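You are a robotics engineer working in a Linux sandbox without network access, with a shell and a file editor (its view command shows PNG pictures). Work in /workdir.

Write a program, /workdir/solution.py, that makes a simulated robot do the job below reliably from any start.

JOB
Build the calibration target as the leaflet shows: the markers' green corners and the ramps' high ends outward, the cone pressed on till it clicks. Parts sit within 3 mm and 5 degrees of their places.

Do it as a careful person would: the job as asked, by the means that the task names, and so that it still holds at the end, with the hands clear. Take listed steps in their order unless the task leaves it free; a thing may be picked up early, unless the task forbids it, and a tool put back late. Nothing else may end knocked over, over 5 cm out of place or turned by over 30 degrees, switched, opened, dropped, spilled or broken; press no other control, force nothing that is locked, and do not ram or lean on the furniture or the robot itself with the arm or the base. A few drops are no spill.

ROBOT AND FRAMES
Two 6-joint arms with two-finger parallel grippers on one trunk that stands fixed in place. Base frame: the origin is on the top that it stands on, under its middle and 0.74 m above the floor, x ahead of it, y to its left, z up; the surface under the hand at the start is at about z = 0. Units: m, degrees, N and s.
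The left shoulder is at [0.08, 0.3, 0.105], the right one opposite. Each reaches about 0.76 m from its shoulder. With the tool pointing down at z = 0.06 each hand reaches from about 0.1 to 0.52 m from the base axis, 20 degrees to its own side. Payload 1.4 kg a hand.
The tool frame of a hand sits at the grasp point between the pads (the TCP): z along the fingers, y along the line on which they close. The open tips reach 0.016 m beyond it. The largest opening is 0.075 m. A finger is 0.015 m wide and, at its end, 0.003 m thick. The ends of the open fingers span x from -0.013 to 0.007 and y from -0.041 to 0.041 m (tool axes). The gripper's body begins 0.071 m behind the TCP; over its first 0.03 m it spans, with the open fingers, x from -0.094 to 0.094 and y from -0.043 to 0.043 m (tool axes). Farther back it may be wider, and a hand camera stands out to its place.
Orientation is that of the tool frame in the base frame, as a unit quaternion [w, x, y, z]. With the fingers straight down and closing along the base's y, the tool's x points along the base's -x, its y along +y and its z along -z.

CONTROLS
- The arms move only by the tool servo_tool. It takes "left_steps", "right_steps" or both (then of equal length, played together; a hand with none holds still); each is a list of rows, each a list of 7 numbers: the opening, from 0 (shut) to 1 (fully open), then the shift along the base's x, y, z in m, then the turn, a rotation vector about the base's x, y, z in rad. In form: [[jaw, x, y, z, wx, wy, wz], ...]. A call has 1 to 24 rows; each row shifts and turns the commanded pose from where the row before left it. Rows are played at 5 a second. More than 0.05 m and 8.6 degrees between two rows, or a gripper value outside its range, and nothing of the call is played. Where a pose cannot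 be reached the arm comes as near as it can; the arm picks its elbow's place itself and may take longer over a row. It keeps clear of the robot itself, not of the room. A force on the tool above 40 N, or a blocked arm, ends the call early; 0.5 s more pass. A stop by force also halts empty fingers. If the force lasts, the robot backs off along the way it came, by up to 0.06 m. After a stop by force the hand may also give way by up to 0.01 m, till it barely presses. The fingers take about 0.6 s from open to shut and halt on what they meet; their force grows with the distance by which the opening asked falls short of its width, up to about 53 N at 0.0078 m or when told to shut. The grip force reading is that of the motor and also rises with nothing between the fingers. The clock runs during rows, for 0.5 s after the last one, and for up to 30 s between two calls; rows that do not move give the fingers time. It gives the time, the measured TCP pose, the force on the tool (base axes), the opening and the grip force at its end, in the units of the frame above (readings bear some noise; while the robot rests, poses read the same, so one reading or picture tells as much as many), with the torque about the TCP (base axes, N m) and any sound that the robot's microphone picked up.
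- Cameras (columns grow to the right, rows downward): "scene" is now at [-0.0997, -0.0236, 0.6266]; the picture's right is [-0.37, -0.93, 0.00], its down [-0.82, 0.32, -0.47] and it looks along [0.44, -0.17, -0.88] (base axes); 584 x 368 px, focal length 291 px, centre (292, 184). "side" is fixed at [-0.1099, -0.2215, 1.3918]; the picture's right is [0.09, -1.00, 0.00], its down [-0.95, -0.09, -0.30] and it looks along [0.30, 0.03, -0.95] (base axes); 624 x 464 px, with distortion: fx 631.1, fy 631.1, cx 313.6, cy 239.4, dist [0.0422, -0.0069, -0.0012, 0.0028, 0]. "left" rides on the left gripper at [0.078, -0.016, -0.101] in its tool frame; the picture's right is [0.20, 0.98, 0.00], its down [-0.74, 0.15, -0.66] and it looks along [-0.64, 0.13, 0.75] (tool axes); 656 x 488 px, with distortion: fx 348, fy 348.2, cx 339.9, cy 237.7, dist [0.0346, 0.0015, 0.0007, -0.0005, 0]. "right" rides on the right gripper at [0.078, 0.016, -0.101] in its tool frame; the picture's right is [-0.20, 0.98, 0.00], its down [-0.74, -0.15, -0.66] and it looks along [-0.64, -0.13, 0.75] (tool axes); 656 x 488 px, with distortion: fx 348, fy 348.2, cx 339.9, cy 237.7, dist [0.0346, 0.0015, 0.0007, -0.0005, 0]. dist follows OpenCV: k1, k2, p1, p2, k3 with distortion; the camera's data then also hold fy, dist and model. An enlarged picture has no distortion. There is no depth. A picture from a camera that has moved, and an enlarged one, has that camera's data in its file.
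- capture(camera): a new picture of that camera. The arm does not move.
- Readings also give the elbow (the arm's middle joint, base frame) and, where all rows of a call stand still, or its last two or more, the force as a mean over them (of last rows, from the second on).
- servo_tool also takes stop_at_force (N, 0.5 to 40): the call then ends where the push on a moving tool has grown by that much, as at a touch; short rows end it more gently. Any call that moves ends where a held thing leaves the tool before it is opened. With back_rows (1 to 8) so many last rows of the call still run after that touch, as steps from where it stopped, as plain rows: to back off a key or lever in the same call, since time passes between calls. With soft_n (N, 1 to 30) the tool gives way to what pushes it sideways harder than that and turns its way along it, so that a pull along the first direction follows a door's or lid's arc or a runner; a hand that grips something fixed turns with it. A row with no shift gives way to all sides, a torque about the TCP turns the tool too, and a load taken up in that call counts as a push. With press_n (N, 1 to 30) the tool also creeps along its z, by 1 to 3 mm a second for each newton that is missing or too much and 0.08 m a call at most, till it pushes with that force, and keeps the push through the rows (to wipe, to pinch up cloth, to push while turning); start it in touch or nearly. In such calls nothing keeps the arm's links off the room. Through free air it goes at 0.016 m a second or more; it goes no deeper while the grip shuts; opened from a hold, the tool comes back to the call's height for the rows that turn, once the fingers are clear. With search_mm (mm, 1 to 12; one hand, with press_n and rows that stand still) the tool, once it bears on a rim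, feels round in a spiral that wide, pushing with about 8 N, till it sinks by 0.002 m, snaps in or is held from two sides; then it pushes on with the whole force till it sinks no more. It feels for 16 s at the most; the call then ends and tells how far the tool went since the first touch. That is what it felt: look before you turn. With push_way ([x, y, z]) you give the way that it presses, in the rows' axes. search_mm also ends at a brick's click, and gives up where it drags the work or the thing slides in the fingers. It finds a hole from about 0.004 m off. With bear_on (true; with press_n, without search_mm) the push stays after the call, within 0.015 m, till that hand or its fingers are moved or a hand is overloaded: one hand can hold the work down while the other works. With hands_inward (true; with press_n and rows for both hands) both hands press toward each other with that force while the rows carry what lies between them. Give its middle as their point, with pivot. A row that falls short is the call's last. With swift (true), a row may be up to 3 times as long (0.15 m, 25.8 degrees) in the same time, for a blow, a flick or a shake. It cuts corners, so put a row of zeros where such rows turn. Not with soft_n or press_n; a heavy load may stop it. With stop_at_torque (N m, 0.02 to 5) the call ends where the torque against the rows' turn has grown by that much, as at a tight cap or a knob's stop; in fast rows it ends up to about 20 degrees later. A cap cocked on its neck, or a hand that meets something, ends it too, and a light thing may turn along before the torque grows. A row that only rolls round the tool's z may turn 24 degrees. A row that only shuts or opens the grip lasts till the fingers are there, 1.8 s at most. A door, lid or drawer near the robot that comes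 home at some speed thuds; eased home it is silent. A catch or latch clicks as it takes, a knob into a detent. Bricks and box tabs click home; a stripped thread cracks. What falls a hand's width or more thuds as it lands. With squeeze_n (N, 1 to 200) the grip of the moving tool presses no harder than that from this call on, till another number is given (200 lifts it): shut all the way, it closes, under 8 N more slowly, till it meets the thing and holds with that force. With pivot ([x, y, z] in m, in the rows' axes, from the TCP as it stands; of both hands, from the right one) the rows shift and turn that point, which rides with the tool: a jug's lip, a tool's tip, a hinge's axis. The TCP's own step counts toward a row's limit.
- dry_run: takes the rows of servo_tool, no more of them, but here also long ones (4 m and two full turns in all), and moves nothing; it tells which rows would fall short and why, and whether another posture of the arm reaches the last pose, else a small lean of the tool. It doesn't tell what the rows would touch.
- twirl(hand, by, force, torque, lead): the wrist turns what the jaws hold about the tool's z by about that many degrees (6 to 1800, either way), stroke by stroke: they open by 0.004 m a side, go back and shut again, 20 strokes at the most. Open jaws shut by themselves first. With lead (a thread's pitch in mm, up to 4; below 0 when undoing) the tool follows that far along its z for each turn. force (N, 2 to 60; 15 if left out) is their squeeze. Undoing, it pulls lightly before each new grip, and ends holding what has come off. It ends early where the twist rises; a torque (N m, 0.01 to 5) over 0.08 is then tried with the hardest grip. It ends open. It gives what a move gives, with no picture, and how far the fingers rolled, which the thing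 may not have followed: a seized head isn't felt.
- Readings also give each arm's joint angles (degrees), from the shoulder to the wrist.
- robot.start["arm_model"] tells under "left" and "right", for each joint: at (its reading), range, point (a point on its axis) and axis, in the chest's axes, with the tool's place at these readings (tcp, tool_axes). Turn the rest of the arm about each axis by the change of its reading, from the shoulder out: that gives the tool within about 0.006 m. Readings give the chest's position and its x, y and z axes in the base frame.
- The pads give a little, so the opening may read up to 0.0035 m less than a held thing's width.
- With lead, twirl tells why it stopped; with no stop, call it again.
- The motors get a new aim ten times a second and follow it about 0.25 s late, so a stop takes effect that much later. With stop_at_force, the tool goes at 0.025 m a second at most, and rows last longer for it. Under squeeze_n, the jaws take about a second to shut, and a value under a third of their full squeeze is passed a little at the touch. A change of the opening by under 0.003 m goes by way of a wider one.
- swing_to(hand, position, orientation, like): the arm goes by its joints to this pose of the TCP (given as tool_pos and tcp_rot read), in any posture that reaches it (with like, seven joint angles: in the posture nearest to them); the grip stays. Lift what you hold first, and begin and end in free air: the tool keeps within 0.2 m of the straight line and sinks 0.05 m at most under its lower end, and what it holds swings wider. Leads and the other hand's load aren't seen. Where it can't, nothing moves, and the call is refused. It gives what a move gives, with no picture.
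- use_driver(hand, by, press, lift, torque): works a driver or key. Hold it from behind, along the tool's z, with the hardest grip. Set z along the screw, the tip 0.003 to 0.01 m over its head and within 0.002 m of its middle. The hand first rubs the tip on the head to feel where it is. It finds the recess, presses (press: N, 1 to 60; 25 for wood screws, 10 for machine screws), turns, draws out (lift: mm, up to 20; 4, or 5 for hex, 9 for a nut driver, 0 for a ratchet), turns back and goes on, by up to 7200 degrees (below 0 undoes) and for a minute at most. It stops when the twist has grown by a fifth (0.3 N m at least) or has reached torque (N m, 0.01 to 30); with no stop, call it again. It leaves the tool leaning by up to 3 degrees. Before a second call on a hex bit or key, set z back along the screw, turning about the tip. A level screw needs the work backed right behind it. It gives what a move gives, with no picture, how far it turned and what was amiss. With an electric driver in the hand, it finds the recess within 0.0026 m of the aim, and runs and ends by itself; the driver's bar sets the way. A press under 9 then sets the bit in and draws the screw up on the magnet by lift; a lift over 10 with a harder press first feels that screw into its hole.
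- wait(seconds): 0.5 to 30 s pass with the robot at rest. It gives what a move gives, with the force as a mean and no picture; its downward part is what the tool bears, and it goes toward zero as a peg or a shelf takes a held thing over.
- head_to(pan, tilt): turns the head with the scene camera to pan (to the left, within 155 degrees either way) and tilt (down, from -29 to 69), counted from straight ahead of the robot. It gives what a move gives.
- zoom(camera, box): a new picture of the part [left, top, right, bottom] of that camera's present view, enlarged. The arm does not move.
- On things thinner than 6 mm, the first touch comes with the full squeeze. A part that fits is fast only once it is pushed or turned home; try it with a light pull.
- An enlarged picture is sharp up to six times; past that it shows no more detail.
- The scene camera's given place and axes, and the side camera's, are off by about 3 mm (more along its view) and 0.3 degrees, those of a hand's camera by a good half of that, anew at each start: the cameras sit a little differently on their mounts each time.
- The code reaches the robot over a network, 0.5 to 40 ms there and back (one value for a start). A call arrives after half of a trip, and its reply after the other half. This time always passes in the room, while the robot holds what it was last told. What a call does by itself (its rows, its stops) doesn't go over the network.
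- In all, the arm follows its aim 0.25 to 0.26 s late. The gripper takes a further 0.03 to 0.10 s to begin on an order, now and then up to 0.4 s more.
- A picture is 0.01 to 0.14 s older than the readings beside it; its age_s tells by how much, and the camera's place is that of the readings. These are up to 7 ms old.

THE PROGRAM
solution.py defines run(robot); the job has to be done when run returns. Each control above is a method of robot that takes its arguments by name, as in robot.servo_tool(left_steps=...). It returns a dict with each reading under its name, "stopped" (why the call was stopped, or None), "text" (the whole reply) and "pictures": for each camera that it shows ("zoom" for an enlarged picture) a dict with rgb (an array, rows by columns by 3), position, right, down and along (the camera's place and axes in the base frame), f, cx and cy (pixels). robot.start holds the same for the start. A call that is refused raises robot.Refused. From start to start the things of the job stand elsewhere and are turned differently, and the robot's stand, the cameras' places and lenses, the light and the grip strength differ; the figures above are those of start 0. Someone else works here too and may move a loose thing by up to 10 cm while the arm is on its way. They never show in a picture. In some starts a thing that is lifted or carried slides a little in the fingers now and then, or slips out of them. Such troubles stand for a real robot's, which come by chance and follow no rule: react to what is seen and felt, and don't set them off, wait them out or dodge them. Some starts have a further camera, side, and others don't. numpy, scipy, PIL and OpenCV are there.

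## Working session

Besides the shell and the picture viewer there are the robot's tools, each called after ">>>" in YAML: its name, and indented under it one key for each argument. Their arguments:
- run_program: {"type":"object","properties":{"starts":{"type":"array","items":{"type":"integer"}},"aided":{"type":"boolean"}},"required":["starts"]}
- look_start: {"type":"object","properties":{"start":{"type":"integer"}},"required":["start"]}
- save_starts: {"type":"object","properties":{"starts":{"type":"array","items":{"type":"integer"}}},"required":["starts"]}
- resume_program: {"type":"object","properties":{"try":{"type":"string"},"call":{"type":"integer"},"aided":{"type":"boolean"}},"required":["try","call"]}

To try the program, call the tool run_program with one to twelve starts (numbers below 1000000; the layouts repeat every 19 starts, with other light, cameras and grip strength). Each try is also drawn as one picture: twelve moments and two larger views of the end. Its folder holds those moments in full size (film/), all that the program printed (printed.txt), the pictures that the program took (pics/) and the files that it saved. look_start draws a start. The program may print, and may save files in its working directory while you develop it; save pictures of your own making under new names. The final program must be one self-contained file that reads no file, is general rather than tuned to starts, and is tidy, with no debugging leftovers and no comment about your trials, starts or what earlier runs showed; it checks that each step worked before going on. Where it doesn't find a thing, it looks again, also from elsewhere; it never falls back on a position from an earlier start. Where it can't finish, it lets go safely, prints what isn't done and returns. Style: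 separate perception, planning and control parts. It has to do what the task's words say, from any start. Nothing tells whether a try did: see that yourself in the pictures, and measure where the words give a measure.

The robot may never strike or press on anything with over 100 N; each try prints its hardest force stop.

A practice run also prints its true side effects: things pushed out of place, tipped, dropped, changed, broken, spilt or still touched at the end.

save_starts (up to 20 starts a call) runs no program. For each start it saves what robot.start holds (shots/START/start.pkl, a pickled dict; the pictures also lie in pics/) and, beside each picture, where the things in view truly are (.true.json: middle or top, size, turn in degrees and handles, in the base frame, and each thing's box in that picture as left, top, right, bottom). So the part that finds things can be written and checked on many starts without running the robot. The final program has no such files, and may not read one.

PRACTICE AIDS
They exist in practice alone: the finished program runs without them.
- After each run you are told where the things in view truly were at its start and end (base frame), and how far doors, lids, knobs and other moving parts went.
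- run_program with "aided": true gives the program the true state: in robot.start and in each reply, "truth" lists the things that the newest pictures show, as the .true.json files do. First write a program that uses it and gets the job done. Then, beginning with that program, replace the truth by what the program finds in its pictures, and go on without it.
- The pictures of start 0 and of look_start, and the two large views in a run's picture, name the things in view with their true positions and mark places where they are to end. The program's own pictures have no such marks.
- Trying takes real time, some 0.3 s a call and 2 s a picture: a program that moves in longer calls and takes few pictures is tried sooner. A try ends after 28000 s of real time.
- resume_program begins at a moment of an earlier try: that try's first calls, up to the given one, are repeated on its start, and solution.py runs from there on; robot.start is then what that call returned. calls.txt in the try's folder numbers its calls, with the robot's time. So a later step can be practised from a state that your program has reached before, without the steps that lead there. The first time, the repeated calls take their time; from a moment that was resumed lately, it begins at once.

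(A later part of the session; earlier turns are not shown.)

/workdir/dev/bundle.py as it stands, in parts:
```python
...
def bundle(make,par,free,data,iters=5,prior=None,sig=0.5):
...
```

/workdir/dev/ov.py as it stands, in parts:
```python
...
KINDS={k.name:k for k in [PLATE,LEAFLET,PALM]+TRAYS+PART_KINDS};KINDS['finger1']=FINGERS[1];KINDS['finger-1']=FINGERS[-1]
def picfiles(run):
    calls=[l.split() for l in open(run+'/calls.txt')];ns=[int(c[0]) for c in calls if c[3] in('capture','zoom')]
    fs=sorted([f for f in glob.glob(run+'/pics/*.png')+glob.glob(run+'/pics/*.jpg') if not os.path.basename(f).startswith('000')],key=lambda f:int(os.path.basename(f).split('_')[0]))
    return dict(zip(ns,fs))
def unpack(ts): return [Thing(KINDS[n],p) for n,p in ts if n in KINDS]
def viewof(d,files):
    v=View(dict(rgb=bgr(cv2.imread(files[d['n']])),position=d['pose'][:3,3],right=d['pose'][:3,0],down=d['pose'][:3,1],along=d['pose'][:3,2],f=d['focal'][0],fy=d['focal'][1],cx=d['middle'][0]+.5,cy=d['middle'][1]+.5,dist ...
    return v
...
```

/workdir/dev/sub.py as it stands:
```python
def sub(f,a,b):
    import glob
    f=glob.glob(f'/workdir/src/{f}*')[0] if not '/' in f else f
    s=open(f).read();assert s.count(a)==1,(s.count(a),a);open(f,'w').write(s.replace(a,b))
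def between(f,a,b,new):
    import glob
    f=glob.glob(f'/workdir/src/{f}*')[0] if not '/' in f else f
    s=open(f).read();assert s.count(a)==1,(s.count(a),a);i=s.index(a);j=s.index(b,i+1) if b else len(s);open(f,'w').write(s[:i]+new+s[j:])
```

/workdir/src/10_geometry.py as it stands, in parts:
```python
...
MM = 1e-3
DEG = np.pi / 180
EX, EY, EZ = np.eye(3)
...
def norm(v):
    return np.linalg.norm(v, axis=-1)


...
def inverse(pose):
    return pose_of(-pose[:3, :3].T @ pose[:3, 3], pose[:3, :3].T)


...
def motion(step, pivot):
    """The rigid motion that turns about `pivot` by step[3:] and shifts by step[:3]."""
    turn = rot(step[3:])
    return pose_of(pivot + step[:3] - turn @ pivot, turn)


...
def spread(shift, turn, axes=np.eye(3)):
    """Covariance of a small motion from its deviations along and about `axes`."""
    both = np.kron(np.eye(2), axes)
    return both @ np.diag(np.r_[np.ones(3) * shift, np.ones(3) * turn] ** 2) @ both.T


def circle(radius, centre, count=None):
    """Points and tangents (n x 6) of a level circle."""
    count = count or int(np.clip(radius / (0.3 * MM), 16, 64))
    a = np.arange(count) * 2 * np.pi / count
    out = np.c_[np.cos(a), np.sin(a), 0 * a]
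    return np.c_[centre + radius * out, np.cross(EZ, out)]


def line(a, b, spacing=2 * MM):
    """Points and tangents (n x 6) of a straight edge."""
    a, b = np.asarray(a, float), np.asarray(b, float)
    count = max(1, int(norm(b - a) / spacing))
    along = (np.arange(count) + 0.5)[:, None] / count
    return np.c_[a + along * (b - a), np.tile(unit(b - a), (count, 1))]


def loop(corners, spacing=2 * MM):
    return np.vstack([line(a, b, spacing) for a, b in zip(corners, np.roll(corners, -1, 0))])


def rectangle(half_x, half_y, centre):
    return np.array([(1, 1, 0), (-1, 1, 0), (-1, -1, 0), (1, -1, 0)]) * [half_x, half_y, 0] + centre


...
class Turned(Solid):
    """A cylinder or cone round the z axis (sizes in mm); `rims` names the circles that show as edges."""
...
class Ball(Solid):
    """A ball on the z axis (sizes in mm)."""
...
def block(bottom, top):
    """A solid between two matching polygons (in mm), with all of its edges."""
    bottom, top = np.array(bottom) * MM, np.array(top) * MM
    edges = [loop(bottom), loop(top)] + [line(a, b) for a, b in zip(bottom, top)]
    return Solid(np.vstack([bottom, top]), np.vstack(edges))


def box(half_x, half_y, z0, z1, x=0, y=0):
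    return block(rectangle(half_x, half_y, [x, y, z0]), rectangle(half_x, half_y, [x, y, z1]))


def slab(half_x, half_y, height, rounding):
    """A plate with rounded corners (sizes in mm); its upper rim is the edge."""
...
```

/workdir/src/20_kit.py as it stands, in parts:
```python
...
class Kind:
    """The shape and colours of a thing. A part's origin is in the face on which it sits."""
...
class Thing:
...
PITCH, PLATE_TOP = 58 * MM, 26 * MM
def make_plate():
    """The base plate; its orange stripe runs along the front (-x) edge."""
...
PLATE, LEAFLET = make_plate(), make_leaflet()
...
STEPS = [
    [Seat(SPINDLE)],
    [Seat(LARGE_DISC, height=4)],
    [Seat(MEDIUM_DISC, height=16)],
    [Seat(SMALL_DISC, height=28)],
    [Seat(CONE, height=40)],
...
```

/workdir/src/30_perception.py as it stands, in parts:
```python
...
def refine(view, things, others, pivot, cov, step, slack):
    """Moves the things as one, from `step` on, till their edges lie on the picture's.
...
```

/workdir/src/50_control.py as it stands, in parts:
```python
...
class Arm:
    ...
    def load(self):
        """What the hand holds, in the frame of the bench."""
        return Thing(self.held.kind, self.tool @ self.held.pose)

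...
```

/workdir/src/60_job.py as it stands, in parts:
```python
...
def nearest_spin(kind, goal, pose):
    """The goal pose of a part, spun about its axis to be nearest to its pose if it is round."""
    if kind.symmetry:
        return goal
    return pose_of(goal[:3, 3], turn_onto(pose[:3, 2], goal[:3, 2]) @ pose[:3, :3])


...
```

```bash
cd /workdir && python3 - <<'EOF'
import sys;sys.path.insert(0,'dev')
from sub import *
between('20','def make_plate():','def make_leaflet','''def make_plate():
    """The base plate; its orange stripe runs along the front (-x) edge."""
    marks = [loop(rectangle(3.9 * MM, 85 * MM, [-81.9 * MM, 0, PLATE_TOP + 0.4 * MM]), 3 * MM)]
    for row, column in itertools.product((-1, 0, 1), (-2, -1, 0, 1, 2)):
        centre = np.array([row * PITCH, column * PITCH, PLATE_TOP - MM])    # under the hole's chamfer
        if abs(column) == 2:
            marks.append(loop(rectangle(7.2 * MM, 7.2 * MM, centre)))
        elif row or not column:
            marks.append(circle(5 * MM, centre, 24))
    return Kind("base plate", [slab(87.1, 145.1, 25.6, 6)], np.vstack(marks), recess=0.7,
                paint=lambda x, y, z: "orange" if -85 < x < -79 and abs(y) < 84 and z > 25 else "grey")


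''')
EOF
cat > dev/b_parts.py <<'EOF'
import sys;sys.path.insert(0,'dev')
from bundle import *
runs=sys.argv[2:]
def seated(name):
    out=[]
    for run in runs:
        L=load(run+'/log.pkl');F=picfiles(run);last=None
        for d in L['views']:
            if d['things'][0][0]=='base plate' and len(d['things'])==1: last=d
            if d['things'][0][0]==name and d['dist'] is None and last is not None:
                pose=motion(d['match'][0],d['pivot'])@d['things'][0][1];P=last['things'][0][1]
                for s in sum(STEPS,[]):
                    g=P@s.on_plate
                    if s.kind.name==name and norm(g[:3,3]-pose[:3,3])<5*MM:
                        v=viewof(last,F);m=refine(v,[Thing(PLATE,P)],unpack(last['others']),last['pivot'],spread(3*MM,0.5*DEG),last['match'][0],1)
                        C=motion(m.step,last['pivot'])@inverse(motion(last['match'][0],last['pivot']))
                        d['known']=C@nearest_spin(s.kind,g,pose);out.append((d,F))
    return out
def cone(r,h,top,rt): return Kind('c',[Turned(r,0.15,r,h),Turned(r,h,rt,top,(1,))],symmetry=0)
def disc(r,rt,rb,zb,z0):
    return Kind('d',[Turned(r,z0,r,11.4,(0,)),Turned(r,11.4,rt,12,(1,))],np.vstack([circle(rb*MM,z*MM*EZ,24) for z in(zb,)]),symmetry=0,recess=1.0)
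def disc1(r,z0,z1,rb): return Kind('d',[Turned(r,z0,r,z1)],circle(rb*MM,11*MM*EZ,24),symmetry=0,recess=.7)
def post(rf,z0,zf,rs,rb,zb): return Kind('p',[Turned(4.7,-12,4.7,0,()),Turned(rf,z0,rf,zf),Turned(rs,zf,rs,zb-10,()),Ball(rb,zb)],symmetry=0)
def spin(rf,z0,zf,rs,z1,rt,z2): return Kind('s',[Turned(4.7,-12,4.7,0,()),Turned(rf,z0,rf,zf),Turned(rs,zf,rs,z1,(1,)),Turned(rs,z1,rt,z2,(1,))])
def marker(h,z0,z1,c,zc,t):
    pl=[(-c,0,c,0),(0,-c,0,c),(c,c,0,c),(c,c,c,0),(-c,-c,0,-c),(-c,-c,-c,0),(c,t,t,c)]
    return Kind('m',[box(h,h,z0,z1),box(6.1,6.1,-11,0)],np.vstack([line(np.r_[e[:2],zc]*MM,np.r_[e[2:],zc]*MM,MM) for e in pl]))
def ramp(hx,hy,z0,hi,lo,p,pz):
    foot=rectangle(hx,hy,0)
    return Kind('r',[block(foot+z0*EZ,foot+np.where(foot[:,:1]>0,hi,lo)*EZ),box(p,p,pz,0)])
J={'cone':(cone,dict(r=11,h=12.1,top=32,rt=.8)),'spindle':(spin,dict(rf=11.97,z0=0.1,zf=3.7,rs=6.01,z1=50.1,rt=4.15,z2=52.1)),
'corner marker':(marker,dict(h=18.9,z0=0.1,z1=13.85,c=18.01,zc=14.1,t=.3)),'ramp block':(ramp,dict(hx=18.9,hy=13.9,z0=0.1,hi=31.5,lo=9.9,p=6.3,pz=-11))}
for n,r in(('large',28),('medium',22),('small',16)): J[n+' step disc']=(disc1,dict(r=r-.12,z0=.3,z1=11.7,rb=6.4))
for n,z in(('red',70.4),('blue',50.4),('yellow',30.4)): J[n+' ball post']=(post,dict(rf=15.35,z0=0.1,zf=4.2,rs=7,rb=12.5,zb=z))
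for n,(mk,par) in J.items():
    if sys.argv[1]!='all' and sys.argv[1] not in n: continue
    D=seated(n);print(n)
    if D:
        bundle(lambda:KINDS[n],{},[],D,1,spread(3*MM,4*DEG))
        p,V=bundle(mk,par,list(par),D,6,spread([.5*MM,.5*MM,.4*MM],.7*DEG),sig=0.3)
        bundle(lambda:mk(**p),{},[],D,1,spread(3*MM,4*DEG))
EOF
python3 dev/b_parts.py all runs/008_start21 runs/008_start0
```

```text
cone
spindle
2 score 0.599 
  mean step [ 0.14  0.06 -0.12  0.01 -0.06 -0.  ] sd [0.22 0.06 0.1  0.09 0.01 0.  ] toward camera -0.14
2 score 0.549 rf=11.90 z0=0.35 zf=3.42 rs=5.96 z1=50.20 rt=4.23 z2=52.07
2 score 0.703 rf=11.89 z0=0.37 zf=3.42 rs=5.98 z1=50.20 rt=4.21 z2=52.06
  mean step [ 0.07  0.04  0.04 -0.02 -0.03  0.  ] sd [0.22 0.07 0.09 0.08 0.02 0.  ] toward camera -0.07
2 score 0.706 
  mean step [ 0.05  0.04  0.07 -0.01 -0.06 -0.  ] sd [0.23 0.07 0.08 0.08 0.01 0.  ] toward camera -0.06
corner marker
4 score 0.570 
  mean step [-0.08 -0.66  1.26 -0.08 -0.02 -0.25] sd [0.42 0.83 0.76 0.22 0.46 0.15] toward camera 0.67
4 score 0.531 h=19.02 z0=0.36 z1=13.77 c=18.11 zc=14.20 t=0.71
4 score 0.696 h=19.20 z0=0.73 z1=13.29 c=18.08 zc=14.24 t=0.67
  mean step [ 0.09  0.14  0.1  -0.21  0.06  0.01] sd [0.42 0.25 0.34 0.43 0.64 0.19] toward camera -0.15
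4 score 0.705 
  mean step [ 0.09  0.24  0.   -0.12  0.08 -0.02] sd [0.41 0.42 0.61 0.37 0.71 0.22] toward camera -0.24
ramp block
2 score 0.743 
  mean step [-0.36  0.47  0.76 -0.22 -0.04  0.04] sd [0.49 0.32 0.02 0.26 0.04 0.14] toward camera 0.04
2 score 0.737 hx=18.83 hy=13.87 z0=0.29 hi=31.76 lo=10.04 p=6.35 pz=-11.06
2 score 0.801 hx=18.83 hy=13.87 z0=0.29 hi=31.78 lo=10.01 p=6.42 pz=-11.19
  mean step [-0.13  0.53  0.35 -0.09 -0.04 -0.01] sd [0.3  0.44 0.11 0.12 0.   0.28] toward camera -0.28
2 score 0.807 
  mean step [-0.2   0.57  0.38 -0.08 -0.05  0.04] sd [0.37 0.45 0.04 0.12 0.02 0.25] toward camera -0.23
large step disc
2 score 0.510 
  mean step [ 0.27  0.51  0.18  0.2  -0.06 -0.  ] sd [0.03 0.35 0.45 0.16 0.06 0.  ] toward camera -0.42
2 score 0.667 r=27.93 z0=0.50 z1=11.74 rb=6.33
2 score 0.694 r=27.92 z0=0.50 z1=11.76 rb=6.25
  mean step [ 0.28  0.55  0.3  -0.13  0.17  0.  ] sd [0.3  0.33 0.2  0.13 0.07 0.  ] toward camera -0.45
2 score 0.698 
  mean step [ 0.26  0.56  0.32 -0.12  0.19  0.  ] sd [0.29 0.34 0.22 0.13 0.09 0.  ] toward camera -0.43
medium step disc
2 score 0.502 
  mean step [ 0.34  0.32 -0.15 -0.21 -0.13  0.  ] sd [0.97 0.07 0.21 0.2  0.04 0.  ] toward camera -0.38
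2 score 0.512 r=21.98 z0=0.45 z1=11.66 rb=6.32
2 score 0.632 r=22.00 z0=0.28 z1=11.52 rb=6.22
  mean step [ 0.02  0.35  0.13 -0.   -0.58  0.  ] sd [0.46 0.24 0.06 0.03 0.02 0.  ] toward camera -0.06
2 score 0.639 
  mean step [ 0.05  0.35  0.13 -0.   -0.6   0.  ] sd [0.57 0.25 0.01 0.02 0.01 0.  ] toward camera -0.09
small step disc
2 score 0.461 
  mean step [-0.15  0.07  0.38 -0.75 -0.5   0.  ] sd [0.28 0.26 0.25 0.83 0.   0.  ] toward camera 0.17
2 score 0.562 r=15.96 z0=0.49 z1=11.67 rb=6.33
2 score 0.653 r=15.98 z0=0.42 z1=11.61 rb=6.26
  mean step [ 0.22  0.29  0.14  0.03 -0.04 -0.  ] sd [0.36 0.2  0.12 0.05 0.25 0.  ] toward camera -0.25
2 score 0.654 
  mean step [ 0.18  0.3   0.2   0.09 -0.04 -0.  ] sd [0.39 0.22 0.08 0.1  0.24 0.  ] toward camera -0.21
red ball post
2 score 0.785 
  mean step [ 0.1   0.29 -0.12  0.01 -0.25 -0.  ] sd [0.02 0.15 0.09 0.08 0.07 0.  ] toward camera -0.18
2 score 0.821 rf=15.43 z0=0.33 zf=4.16 rs=6.94 rb=12.44 zb=70.23
2 score 0.856 rf=15.42 z0=0.29 zf=4.16 rs=6.95 rb=12.44 zb=70.26
  mean step [ 0.08  0.28  0.01  0.   -0.24 -0.  ] sd [0.03 0.13 0.01 0.08 0.09 0.  ] toward camera -0.16
2 score 0.856 
  mean step [ 0.1   0.29  0.01  0.01 -0.26 -0.  ] sd [0.02 0.14 0.02 0.07 0.09 0.  ] toward camera -0.17
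blue ball post
2 score 0.694 
  mean step [ 0.17 -0.53  0.64  0.02  0.18  0.  ] sd [0.17 0.7  0.13 0.25 0.33 0.  ] toward camera 0.28
2 score 0.749 rf=15.51 z0=0.26 zf=4.20 rs=6.94 rb=12.46 zb=50.49
2 score 0.835 rf=15.49 z0=0.24 zf=4.20 rs=6.89 rb=12.44 zb=50.43
  mean step [ 0.47 -0.21  0.15 -0.05  0.25 -0.  ] sd [0.14 0.51 0.11 0.15 0.33 0.  ] toward camera -0.17
2 score 0.836 
  mean step [ 0.5  -0.22  0.16 -0.05  0.27 -0.  ] sd [0.19 0.55 0.03 0.17 0.4  0.  ] toward camera -0.18
yellow ball post
2 score 0.652 
  mean step [ 0.48 -0.12  0.48  0.15 -0.08  0.  ] sd [0.13 0.22 0.27 0.01 0.19 0.  ] toward camera -0.54
2 score 0.728 rf=15.39 z0=0.45 zf=4.34 rs=7.02 rb=12.46 zb=30.45
2 score 0.792 rf=15.39 z0=0.40 zf=4.31 rs=7.03 rb=12.42 zb=30.37
  mean step [ 0.49 -0.12  0.34  0.23  0.16 -0.  ] sd [0.1  0.21 0.21 0.02 0.04 0.  ] toward camera -0.54
2 score 0.794 
  mean step [ 0.49 -0.13  0.34  0.26  0.15  0.  ] sd [0.06 0.23 0.27 0.03 0.02 0.  ] toward camera -0.54
```

```bash
cd /workdir && ls -la . src dev runs && wc -l src/* && cat src/10_geometry.py src/20_kit.py
```

```text
.:
total 116
drwxr-xr-x  9 agent agent  4096 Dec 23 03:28 .
drwxr-xr-x 22 root  root   4096 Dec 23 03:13 ..
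drwxr-xr-x  2 agent agent  4096 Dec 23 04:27 dev
drwxr-xr-x  2 agent agent  4096 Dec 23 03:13 pics
drwxr-xr-x 27 agent agent  4096 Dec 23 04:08 runs
drwxr-xr-x 21 agent agent  4096 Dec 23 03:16 shots
-rw-r--r--  1 agent agent 77157 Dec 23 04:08 solution.py
drwxr-xr-x  2 agent agent  4096 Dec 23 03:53 src
drwxr-xr-x  3 agent agent  4096 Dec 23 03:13 start0
drwxr-xr-x  2 agent agent  4096 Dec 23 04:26 view

dev:
total 2281372
drwxr-xr-x 2 agent agent      4096 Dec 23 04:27 .
drwxr-xr-x 9 agent agent      4096 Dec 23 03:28 ..
-rw-r--r-- 1 agent agent 884578186 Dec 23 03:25 an1.pkl
-rw-r--r-- 1 agent agent       896 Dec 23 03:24 an1.py
-rw-r--r-- 1 agent agent 884640207 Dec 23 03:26 an2.pkl
-rw-r--r-- 1 agent agent       861 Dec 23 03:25 an2.py
-rw-r--r-- 1 agent agent      1850 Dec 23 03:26 an3.py
-rw-r--r-- 1 agent agent      2728 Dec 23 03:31 an4.py
-rw-r--r-- 1 agent agent      2961 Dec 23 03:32 an5.py
-rw-r--r-- 1 agent agent 566670364 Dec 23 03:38 an6.pkl
-rw-r--r-- 1 agent agent      4544 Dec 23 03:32 an6.py
-rw-r--r-- 1 agent agent      3662 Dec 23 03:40 an7.py
-rw-r--r-- 1 agent agent      1259 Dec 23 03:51 an8.py
-rw-r--r-- 1 agent agent       642 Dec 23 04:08 an9.py
-rw-r--r-- 1 agent agent      2877 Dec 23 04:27 b_parts.py
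-rw-r--r-- 1 agent agent       775 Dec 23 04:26 b_plate.py
-rw-r--r-- 1 agent agent      4367 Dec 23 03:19 base0.py
-rw-r--r-- 1 agent agent       462 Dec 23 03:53 build.py
-rw-r--r-- 1 agent agent      2199 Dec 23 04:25 bundle.py
-rw-r--r-- 1 agent agent      5048 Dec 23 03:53 devwrap.py
-rw-r--r-- 1 agent agent       585 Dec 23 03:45 explore3.py
-rw-r--r-- 1 agent agent      8705 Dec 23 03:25 fit0.py
-rw-r--r-- 1 agent agent      2011 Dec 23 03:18 kin0.py
-rw-r--r-- 1 agent agent       731 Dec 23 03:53 lib.py
-rw-r--r-- 1 agent agent       911 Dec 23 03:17 mont.py
-rw-r--r-- 1 agent agent      1366 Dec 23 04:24 ov.py
-rw-r--r-- 1 agent agent     77157 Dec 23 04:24 sol_008.py
-rw-r--r-- 1 agent agent       430 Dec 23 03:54 sub.py
-rw-r--r-- 1 agent agent       621 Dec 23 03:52 t_kin.py
-rw-r--r-- 1 agent agent      1158 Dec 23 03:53 t_plan.py
-rw-r--r-- 1 agent agent      1445 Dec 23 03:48 t_search.py
-rw-r--r-- 1 agent agent       843 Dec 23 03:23 util.py
-rw-r--r-- 1 agent agent      1277 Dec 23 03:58 x_fric.py

runs:
total 108
drwxr-xr-x 27 agent agent 4096 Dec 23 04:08 .
drwxr-xr-x  9 agent agent 4096 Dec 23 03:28 ..
drwxr-xr-x  4 agent agent 4096 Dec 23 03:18 002_start0
drwxr-xr-x  4 agent agent 4096 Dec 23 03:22 003_start0
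drwxr-xr-x  4 agent agent 4096 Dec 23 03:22 003_start10
drwxr-xr-x  4 agent agent 4096 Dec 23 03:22 003_start5
drwxr-xr-x  4 agent agent 4096 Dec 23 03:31 004_start0
drwxr-xr-x  4 agent agent 4096 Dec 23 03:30 004_start13
drwxr-xr-x  4 agent agent 4096 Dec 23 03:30 004_start15
drwxr-xr-x  4 agent agent 4096 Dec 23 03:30 004_start3
drwxr-xr-x  4 agent agent 4096 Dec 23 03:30 004_start5
drwxr-xr-x  4 agent agent 4096 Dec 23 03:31 004_start8
drwxr-xr-x  4 agent agent 4096 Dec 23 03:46 005_start21
drwxr-xr-x  4 agent agent 4096 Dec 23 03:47 005_start22
drwxr-xr-x  4 agent agent 4096 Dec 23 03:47 005_start25
drwxr-xr-x  4 agent agent 4096 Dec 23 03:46 005_start26
drwxr-xr-x  4 agent agent 4096 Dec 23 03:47 005_start27
drwxr-xr-x  4 agent agent 4096 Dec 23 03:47 005_start29
drwxr-xr-x  4 agent agent 4096 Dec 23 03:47 005_start31
drwxr-xr-x  4 agent agent 4096 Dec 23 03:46 005_start32
drwxr-xr-x  4 agent agent 4096 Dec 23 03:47 005_start33
drwxr-xr-x  4 agent agent 4096 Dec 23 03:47 005_start37
drwxr-xr-x  4 agent agent 4096 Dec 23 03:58 006_start0
drwxr-xr-x  4 agent agent 4096 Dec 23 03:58 006_start21
drwxr-xr-x  4 agent agent 4096 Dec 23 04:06 007_start0
drwxr-xr-x  4 agent agent 4096 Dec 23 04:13 008_start0
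drwxr-xr-x  4 agent agent 4096 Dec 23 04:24 008_start21

src:
total 92
drwxr-xr-x 2 agent agent  4096 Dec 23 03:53 .
drwxr-xr-x 9 agent agent  4096 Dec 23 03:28 ..
-rw-r--r-- 1 agent agent  8310 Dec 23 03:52 10_geometry.py
-rw-r--r-- 1 agent agent  7842 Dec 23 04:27 20_kit.py
-rw-r--r-- 1 agent agent  6221 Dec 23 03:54 25_robot.py
-rw-r--r-- 1 agent agent 18525 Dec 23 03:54 30_perception.py
-rw-r--r-- 1 agent agent  3528 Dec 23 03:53 35_calibration.py
-rw-r--r-- 1 agent agent  3208 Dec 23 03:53 37_bench.py
-rw-r--r-- 1 agent agent  6641 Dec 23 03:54 40_planning.py
-rw-r--r-- 1 agent agent  9939 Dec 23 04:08 50_control.py
-rw-r--r-- 1 agent agent  8043 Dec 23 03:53 60_job.py
  212 src/10_geometry.py
  161 src/20_kit.py
  111 src/25_robot.py
  357 src/30_perception.py
   70 src/35_calibration.py
   70 src/37_bench.py
  124 src/40_planning.py
  196 src/50_control.py
  163 src/60_job.py
 1464 total
import itertools
from collections import namedtuple

import cv2
import numpy as np
from scipy.spatial import ConvexHull
from scipy.spatial.transform import Rotation

MM = 1e-3
DEG = np.pi / 180
EX, EY, EZ = np.eye(3)


# ======================================================================================
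# Geometry: poses are 4 x 4 matrices, small motions are [shift, rotation vector]
# ======================================================================================

def norm(v):
    return np.linalg.norm(v, axis=-1)


def unit(v):
    v = np.asarray(v, float)
    return v / np.maximum(norm(v), 1e-12)[..., None]


def rot(vector):
    """The rotation matrices of one or more rotation vectors."""
    return Rotation.from_rotvec(np.reshape(vector, (-1, 3))).as_matrix().reshape(np.shape(vector) + (3,))


def rotvec(matrix):
    return Rotation.from_matrix(matrix).as_rotvec()


def pose_of(position=(0, 0, 0), rotation=np.eye(3)):
    pose = np.zeros(np.broadcast_shapes(np.shape(position)[:-1], np.shape(rotation)[:-2]) + (4, 4))
    pose[..., :3, :3], pose[..., :3, 3], pose[..., 3, 3] = rotation, position, 1
    return pose


def inverse(pose):
    return pose_of(-pose[:3, :3].T @ pose[:3, 3], pose[:3, :3].T)


def apply(pose, points):
    return np.asarray(points) @ pose[:3, :3].T + pose[:3, 3]


def shifted(pose, shift):
    return pose_of(pose[..., :3, 3] + shift, pose[..., :3, :3])


def stepped(pose, step):
    """The pose after steps (... x 6) that shift it and turn it about its own origin."""
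    return pose_of(pose[..., :3, 3] + step[..., :3], rot(step[..., 3:]) @ pose[..., :3, :3])


def motion(step, pivot):
    """The rigid motion that turns about `pivot` by step[3:] and shifts by step[:3]."""
    turn = rot(step[3:])
    return pose_of(pivot + step[:3] - turn @ pivot, turn)


def step_between(start, end):
    return np.r_[end[:3, 3] - start[:3, 3], rotvec(end[:3, :3] @ start[:3, :3].T)]


def angle_between(a, b):
    return np.arctan2(norm(np.cross(a, b)), np.dot(a, b))


def turn_onto(a, b):
    """The smallest rotation that takes direction a to direction b."""
    return rot(unit(np.cross(a, b)) * angle_between(a, b))


def spread(shift, turn, axes=np.eye(3)):
    """Covariance of a small motion from its deviations along and about `axes`."""
    both = np.kron(np.eye(2), axes)
    return both @ np.diag(np.r_[np.ones(3) * shift, np.ones(3) * turn] ** 2) @ both.T


def circle(radius, centre, count=None):
    """Points and tangents (n x 6) of a level circle."""
    count = count or int(np.clip(radius / (0.3 * MM), 16, 64))
    a = np.arange(count) * 2 * np.pi / count
    out = np.c_[np.cos(a), np.sin(a), 0 * a]
    return np.c_[centre + radius * out, np.cross(EZ, out)]


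def line(a, b, spacing=2 * MM):
    """Points and tangents (n x 6) of a straight edge."""
    a, b = np.asarray(a, float), np.asarray(b, float)
    count = max(1, int(norm(b - a) / spacing))
    along = (np.arange(count) + 0.5)[:, None] / count
    return np.c_[a + along * (b - a), np.tile(unit(b - a), (count, 1))]


def loop(corners, spacing=2 * MM):
    return np.vstack([line(a, b, spacing) for a, b in zip(corners, np.roll(corners, -1, 0))])


def rectangle(half_x, half_y, centre):
    return np.array([(1, 1, 0), (-1, 1, 0), (-1, -1, 0), (1, -1, 0)]) * [half_x, half_y, 0] + centre


NO_EDGES = np.zeros((0, 6))


class Solid:
    """A convex piece of a thing, with the edges that a camera can see on it."""

    def __init__(self, corners, edges=NO_EDGES):
        self.corners, self.edges = np.asarray(corners, float), edges
        self.planes = np.unique(ConvexHull(self.corners).equations.round(7), axis=0)
        self.centre = (self.corners.min(0) + self.corners.max(0)) / 2
        self.radius = norm(self.corners - self.centre).max()

    def contour(self, eye):
        return self.edges

    def skin(self, spacing):
        """Points spread over the surface, with their outward normals (n x 6)."""
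        hull, pieces = ConvexHull(self.corners), []
        for triangle, plane in zip(self.corners[hull.simplices], hull.equations):
            n = int(2 * norm(triangle - np.roll(triangle, 1, 0)).max() / spacing) + 1
            i, j = np.tril_indices(n + 1)
            points = np.c_[j, i - j, n - i] @ triangle / n
            pieces.append(np.c_[points, np.tile(plane[:3], (len(points), 1))])
        skin = np.vstack(pieces)
        return skin[np.unique(np.round(skin[:, :3] / spacing), axis=0, return_index=True)[1]]

    def top(self, xy, pose):
        """Height of the upper surface over each ground point; zero beside the solid."""
        normals = self.planes[:, :3] @ pose[:3, :3].T
        rise = np.where(np.abs(normals[:, 2]) < 1e-6, -1e-6, normals[:, 2])
        level = -(xy @ normals[:, :2].T + self.planes[:, 3] - normals @ pose[:3, 3]) / rise
        upper, lower = level[..., rise > 0].min(-1), level[..., rise < 0].max(-1)
        return np.where(upper >= lower, upper, 0)

    def hides(self, eye, points, margin):
        """Which sight lines from the eye pass through this solid, grown by `margin`."""
        rays = points - eye
        reach = np.clip(rays @ (self.centre - eye) / (rays * rays).sum(1), 0, 1)
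        hidden = norm(eye + reach[:, None] * rays - self.centre) < self.radius + abs(margin)
        if hidden.any():
            outside = self.planes[:, :3] @ eye + self.planes[:, 3] - margin
            rate = rays[hidden] @ self.planes[:, :3].T + 1e-15
            crossing = -outside / rate
            enter = np.where(rate < 0, crossing, 0).max(1)
            leave = np.where(rate > 0, crossing, 1).min(1)
            hidden[hidden] = np.maximum(enter, 0) < np.minimum(leave, 1)
        return hidden


class Turned(Solid):
    """A cylinder or cone round the z axis (sizes in mm); `rims` names the circles that show as edges."""

    def __init__(self, r0, z0, r1, z1, rims=(0, 1)):
        self.ends = (r0 * MM, z0 * MM), (r1 * MM, z1 * MM)
        corners = np.vstack([circle(r, z * EZ, 24)[:, :3] for r, z in self.ends])
        edges = [circle(self.ends[i][0], self.ends[i][1] * EZ) for i in rims]
        super().__init__(corners, np.vstack(edges + [NO_EDGES]))

    def contour(self, eye):
        (r0, z0), (r1, z1) = self.ends
        grazing = (r0 + (r1 - r0) * (eye[2] - z0) / (z1 - z0)) / max(norm(eye[:2]), 1e-9)
        if abs(grazing) >= 1 or z1 - z0 < 5 * MM:
            return self.edges
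        sides = [rot(EZ * (np.arctan2(eye[1], eye[0]) + s * np.arccos(grazing))) @ EX for s in (1, -1)]
        return np.vstack([self.edges] + [line(r0 * s + z0 * EZ, r1 * s + z1 * EZ, 1.2 * MM) for s in sides])


class Ball(Solid):
    """A ball on the z axis (sizes in mm)."""

    def __init__(self, radius, z):
        rings = [circle(radius * np.cos(a), (z + radius * np.sin(a)) * EZ, 16)[:, :3] * MM
                 for a in np.linspace(-1.45, 1.45, 9)]
        super().__init__(np.vstack(rings))

    def contour(self, eye):
        ratio = self.radius / norm(eye - self.centre)
        ring = circle(self.radius * np.sqrt(max(1 - ratio ** 2, 0)), self.radius * ratio * EZ, 48)
        facing = turn_onto(EZ, eye - self.centre)
        return np.c_[self.centre + ring[:, :3] @ facing.T, ring[:, 3:] @ facing.T]


def block(bottom, top):
    """A solid between two matching polygons (in mm), with all of its edges."""
    bottom, top = np.array(bottom) * MM, np.array(top) * MM
    edges = [loop(bottom), loop(top)] + [line(a, b) for a, b in zip(bottom, top)]
    return Solid(np.vstack([bottom, top]), np.vstack(edges))


def box(half_x, half_y, z0, z1, x=0, y=0):
    return block(rectangle(half_x, half_y, [x, y, z0]), rectangle(half_x, half_y, [x, y, z1]))


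def slab(half_x, half_y, height, rounding):
    """A plate with rounded corners (sizes in mm); its upper rim is the edge."""
    rim = []
    for quarter, centre in enumerate(rectangle(half_x - rounding, half_y - rounding, height * EZ)):
        rim += [centre + rounding * rot(EZ * (quarter + k / 3) * np.pi / 2) @ EX for k in range(4)]
    rim = np.array(rim) * MM
    return Solid(np.vstack([rim, rim * [1, 1, 0]]), loop(rim, 3 * MM))


def capsule(a, b, radius):
    directions = unit([d for d in itertools.product((-1, 0, 1), repeat=3) if any(d)])
    return Solid(np.vstack([np.add(end, radius * directions) for end in (a, b)]))
# ======================================================================================
# The kit: shapes of the things, and where the leaflet puts the parts
# ======================================================================================

# A way to hold a part: at `height` on its axis, `width` across, with the fingertips no lower
# than `floor`; `yaws` are the allowed turns of the tool about the axis (None: any).
Hold = namedtuple("Hold", "height width floor yaws")


def hold(height, width, floor, yaws=None):
    return Hold(height * MM, width * MM, floor * MM, yaws)


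class Kind:
    """The shape and colours of a thing. A part's origin is in the face on which it sits."""

    def __init__(self, name, solids, marks=NO_EDGES, paint=None, symmetry=360, holds=(), depth=0, recess=0):
        self.name, self.solids, self.marks = name, solids, marks
        self.symmetry = symmetry * DEG      # the turn that maps it onto itself; 0 if it is round
        self.holds = holds
        self.depth = depth * MM             # how far it slides into or onto its seat
        self.recess = recess * MM           # how deep under its surface some marks lie
        self.corners = np.vstack([solid.corners for solid in solids])
        self.centre = (self.corners.min(0) + self.corners.max(0)) / 2
        self.radius = norm(self.corners - self.centre).max()
        self.top = self.corners[:, 2].max()
        self.swatches, self.colours = NO_EDGES, np.array([], str)
        if paint:
            self.skin = np.vstack([solid.skin(max(3 * MM, self.radius / 30)) for solid in solids])
            colours = np.array([paint(*point / MM) for point in self.skin[:, :3]])
            chosen = np.hstack([thinned(np.flatnonzero(colours == c), 70) for c in np.unique(colours)])
            self.swatches, self.colours = self.skin[chosen], colours[chosen]


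class Thing:
    def __init__(self, kind, pose):
        self.kind, self.pose = kind, pose

    @property
    def centre(self):
        return apply(self.pose, self.kind.centre)

    def placed(self, samples):
        return np.c_[apply(self.pose, samples[:, :3]), samples[:, 3:] @ self.pose[:3, :3].T]

    def contour(self, eye):
        eye = apply(inverse(self.pose), eye)
        return self.placed(np.vstack([s.contour(eye) for s in self.kind.solids] + [self.kind.marks]))

    def hides(self, eye, points, margin):
        back = inverse(self.pose)
        eye, points = apply(back, eye), apply(back, points)
        return np.any([solid.hides(eye, points, margin - self.kind.recess) for solid in self.kind.solids], 0)


def thinned(items, count):
    return items[np.linspace(0, len(items) - 1, min(count, len(items))).astype(int)]


def plain(colour):
    return lambda x, y, z: colour


PITCH, PLATE_TOP = 58 * MM, 26 * MM


def make_plate():
    """The base plate; its orange stripe runs along the front (-x) edge."""
    marks = [loop(rectangle(3.9 * MM, 85 * MM, [-81.9 * MM, 0, PLATE_TOP + 0.4 * MM]), 3 * MM)]
    for row, column in itertools.product((-1, 0, 1), (-2, -1, 0, 1, 2)):
        centre = np.array([row * PITCH, column * PITCH, PLATE_TOP - MM])    # under the hole's chamfer
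        if abs(column) == 2:
            marks.append(loop(rectangle(7.2 * MM, 7.2 * MM, centre)))
        elif row or not column:
            marks.append(circle(5 * MM, centre, 24))
    return Kind("base plate", [slab(87.1, 145.1, 25.6, 6)], np.vstack(marks), recess=0.7,
                paint=lambda x, y, z: "orange" if -85 < x < -79 and abs(y) < 84 and z > 25 else "grey")


def make_leaflet():
    """The easel; its origin is under the middle of the sheet's lower edge, and it leans to +x."""
    def on_sheet(y, up):
        return np.array([149 * up, y, 4 + 260 * up]) * MM
    sheet = np.array([on_sheet(y, up) for y, up in ((210, 0), (-210, 0), (-210, 1), (210, 1))])
    feet = rectangle(98, 210, [98, 0, 0]) * MM
    rules = [line(on_sheet(y, 0.04), on_sheet(y, 0.88), 8 * MM) for y in (-101, 0, 101)]
    return Kind("leaflet", [Solid(np.vstack([sheet, feet]), loop(sheet, 5 * MM))], np.vstack(rules))


def make_tray(name, half_x, half_y):
    return Kind(name, [slab(half_x, half_y, 18, 5)], symmetry=90 if half_x == half_y else 180)


def make_post(colour, ball):
    solids = [Turned(4.7, -12, 4.7, 0, ()), Turned(15.25, 0, 15.25, 4.2),
              Turned(7, 4.2, 7, ball - 10, ()), Ball(12.5, ball)]
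    return Kind(colour + " ball post", solids, symmetry=0, holds=[hold(ball, 25, ball - 16)], depth=12,
                paint=lambda x, y, z: colour if z < ball - 11 else "grey")


def make_disc(size, radius, depth):
    bore = np.vstack([circle(6.1 * MM, z * MM * EZ, 24) for z in (0, 12)])
    return Kind(size + " step disc", [Turned(radius - 0.25, 0, radius - 0.25, 12)], bore, plain("grey"),
                symmetry=0, holds=[hold(8, 2 * radius, 2)], depth=depth)


def make_marker():
    """A corner marker; its green corner is at +x, +y."""
    def paint(x, y, z):
        return "green" if z > 0 and min(x, y) > 1 and x + y > 19 else "grey"
    c = 17.85
    print_lines = [(-c, 0, c, 0), (0, -c, 0, c), (c, c, 0, c), (c, c, c, 0), (-c, -c, 0, -c),
                   (-c, -c, -c, 0), (c, 0.7, 0.7, c)]
    marks = [line(np.r_[ends[:2], 13.85] * MM, np.r_[ends[2:], 13.85] * MM, MM) for ends in print_lines]
    return Kind("corner marker", [box(18.85, 18.85, 0, 13.85), box(6.8, 6.8, -11, 0)], np.vstack(marks),
                paint, holds=[hold(9, 38, 2.5, (0, 90, 180, 270))], depth=11)


def make_ramp():
    """A ramp block; its high end is at +x."""
    foot = rectangle(18.83, 13.76, 0)
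    slope = foot + np.where(foot[:, :1] > 0, 31.4, 9.9) * EZ
    return Kind("ramp block", [block(foot, slope), box(6.8, 6.8, -11, 0)], paint=plain("teal"),
                holds=[hold(12, 28, 3, (0, 180)), hold(7.5, 38, 2, (90, 270))], depth=11)


PLATE, LEAFLET = make_plate(), make_leaflet()
TRAYS = [make_tray("post tray", 55, 90), make_tray("block tray", 65, 100), make_tray("spindle stand", 25, 25)]
SPINDLE = Kind("spindle", [Turned(4.7, -12, 4.7, 0, ()), Turned(11.93, 0, 11.93, 3.6),
                           Turned(5.93, 3.6, 5.93, 50.2, (1,)), Turned(5.93, 50.2, 4.15, 52.2, (1,))],
               paint=plain("grey"), symmetry=0, holds=[hold(36, 12, 18)], depth=12)
LARGE_DISC, MEDIUM_DISC, SMALL_DISC = make_disc("large", 28, 48), make_disc("medium", 22, 36), make_disc("small", 16, 24)
CONE = Kind("cone", [Turned(10.7, 0, 10.7, 12.2), Turned(10.7, 12.2, 0.6, 32, ())], paint=plain("orange"),
            symmetry=0, holds=[hold(8, 22, 2)], depth=12)
TALL_POST, MEDIUM_POST, SHORT_POST = make_post("red", 70.4), make_post("blue", 50.4), make_post("yellow", 30.4)
MARKER, RAMP = make_marker(), make_ramp()


class Seat:
    """A part's place on the plate: row (+1 is the back), column (+ is left), height and turn."""

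    def __init__(self, kind, row=0, column=0, height=0, yaw=0):
        self.kind = kind
        self.name = f"{kind.name} at row {row}, column {column}"
        self.on_plate = pose_of([row * PITCH, column * PITCH, PLATE_TOP + height * MM], rot(EZ * yaw * DEG))


# The leaflet's steps in their order; within a step the order is free.
STEPS = [
    [Seat(SPINDLE)],
    [Seat(LARGE_DISC, height=4)],
    [Seat(MEDIUM_DISC, height=16)],
    [Seat(SMALL_DISC, height=28)],
    [Seat(CONE, height=40)],
    [Seat(TALL_POST, 1, -1), Seat(SHORT_POST, -1, -1), Seat(MEDIUM_POST, 1, 0),
     Seat(TALL_POST, 1, 1), Seat(SHORT_POST, -1, 0), Seat(MEDIUM_POST, -1, 1)],
    [Seat(MARKER, 1, 2, yaw=0), Seat(MARKER, -1, 2, yaw=90), Seat(RAMP, 0, 2, yaw=90),
     Seat(MARKER, 1, -2, yaw=270), Seat(MARKER, -1, -2, yaw=180), Seat(RAMP, 0, -2, yaw=270)],
]
PART_KINDS = [seat.kind for step in STEPS for seat in step]
SEARCH_ORDER = [TALL_POST, MEDIUM_POST, SHORT_POST, RAMP, MARKER, CONE, LARGE_DISC, MEDIUM_DISC, SMALL_DISC, SPINDLE]
```

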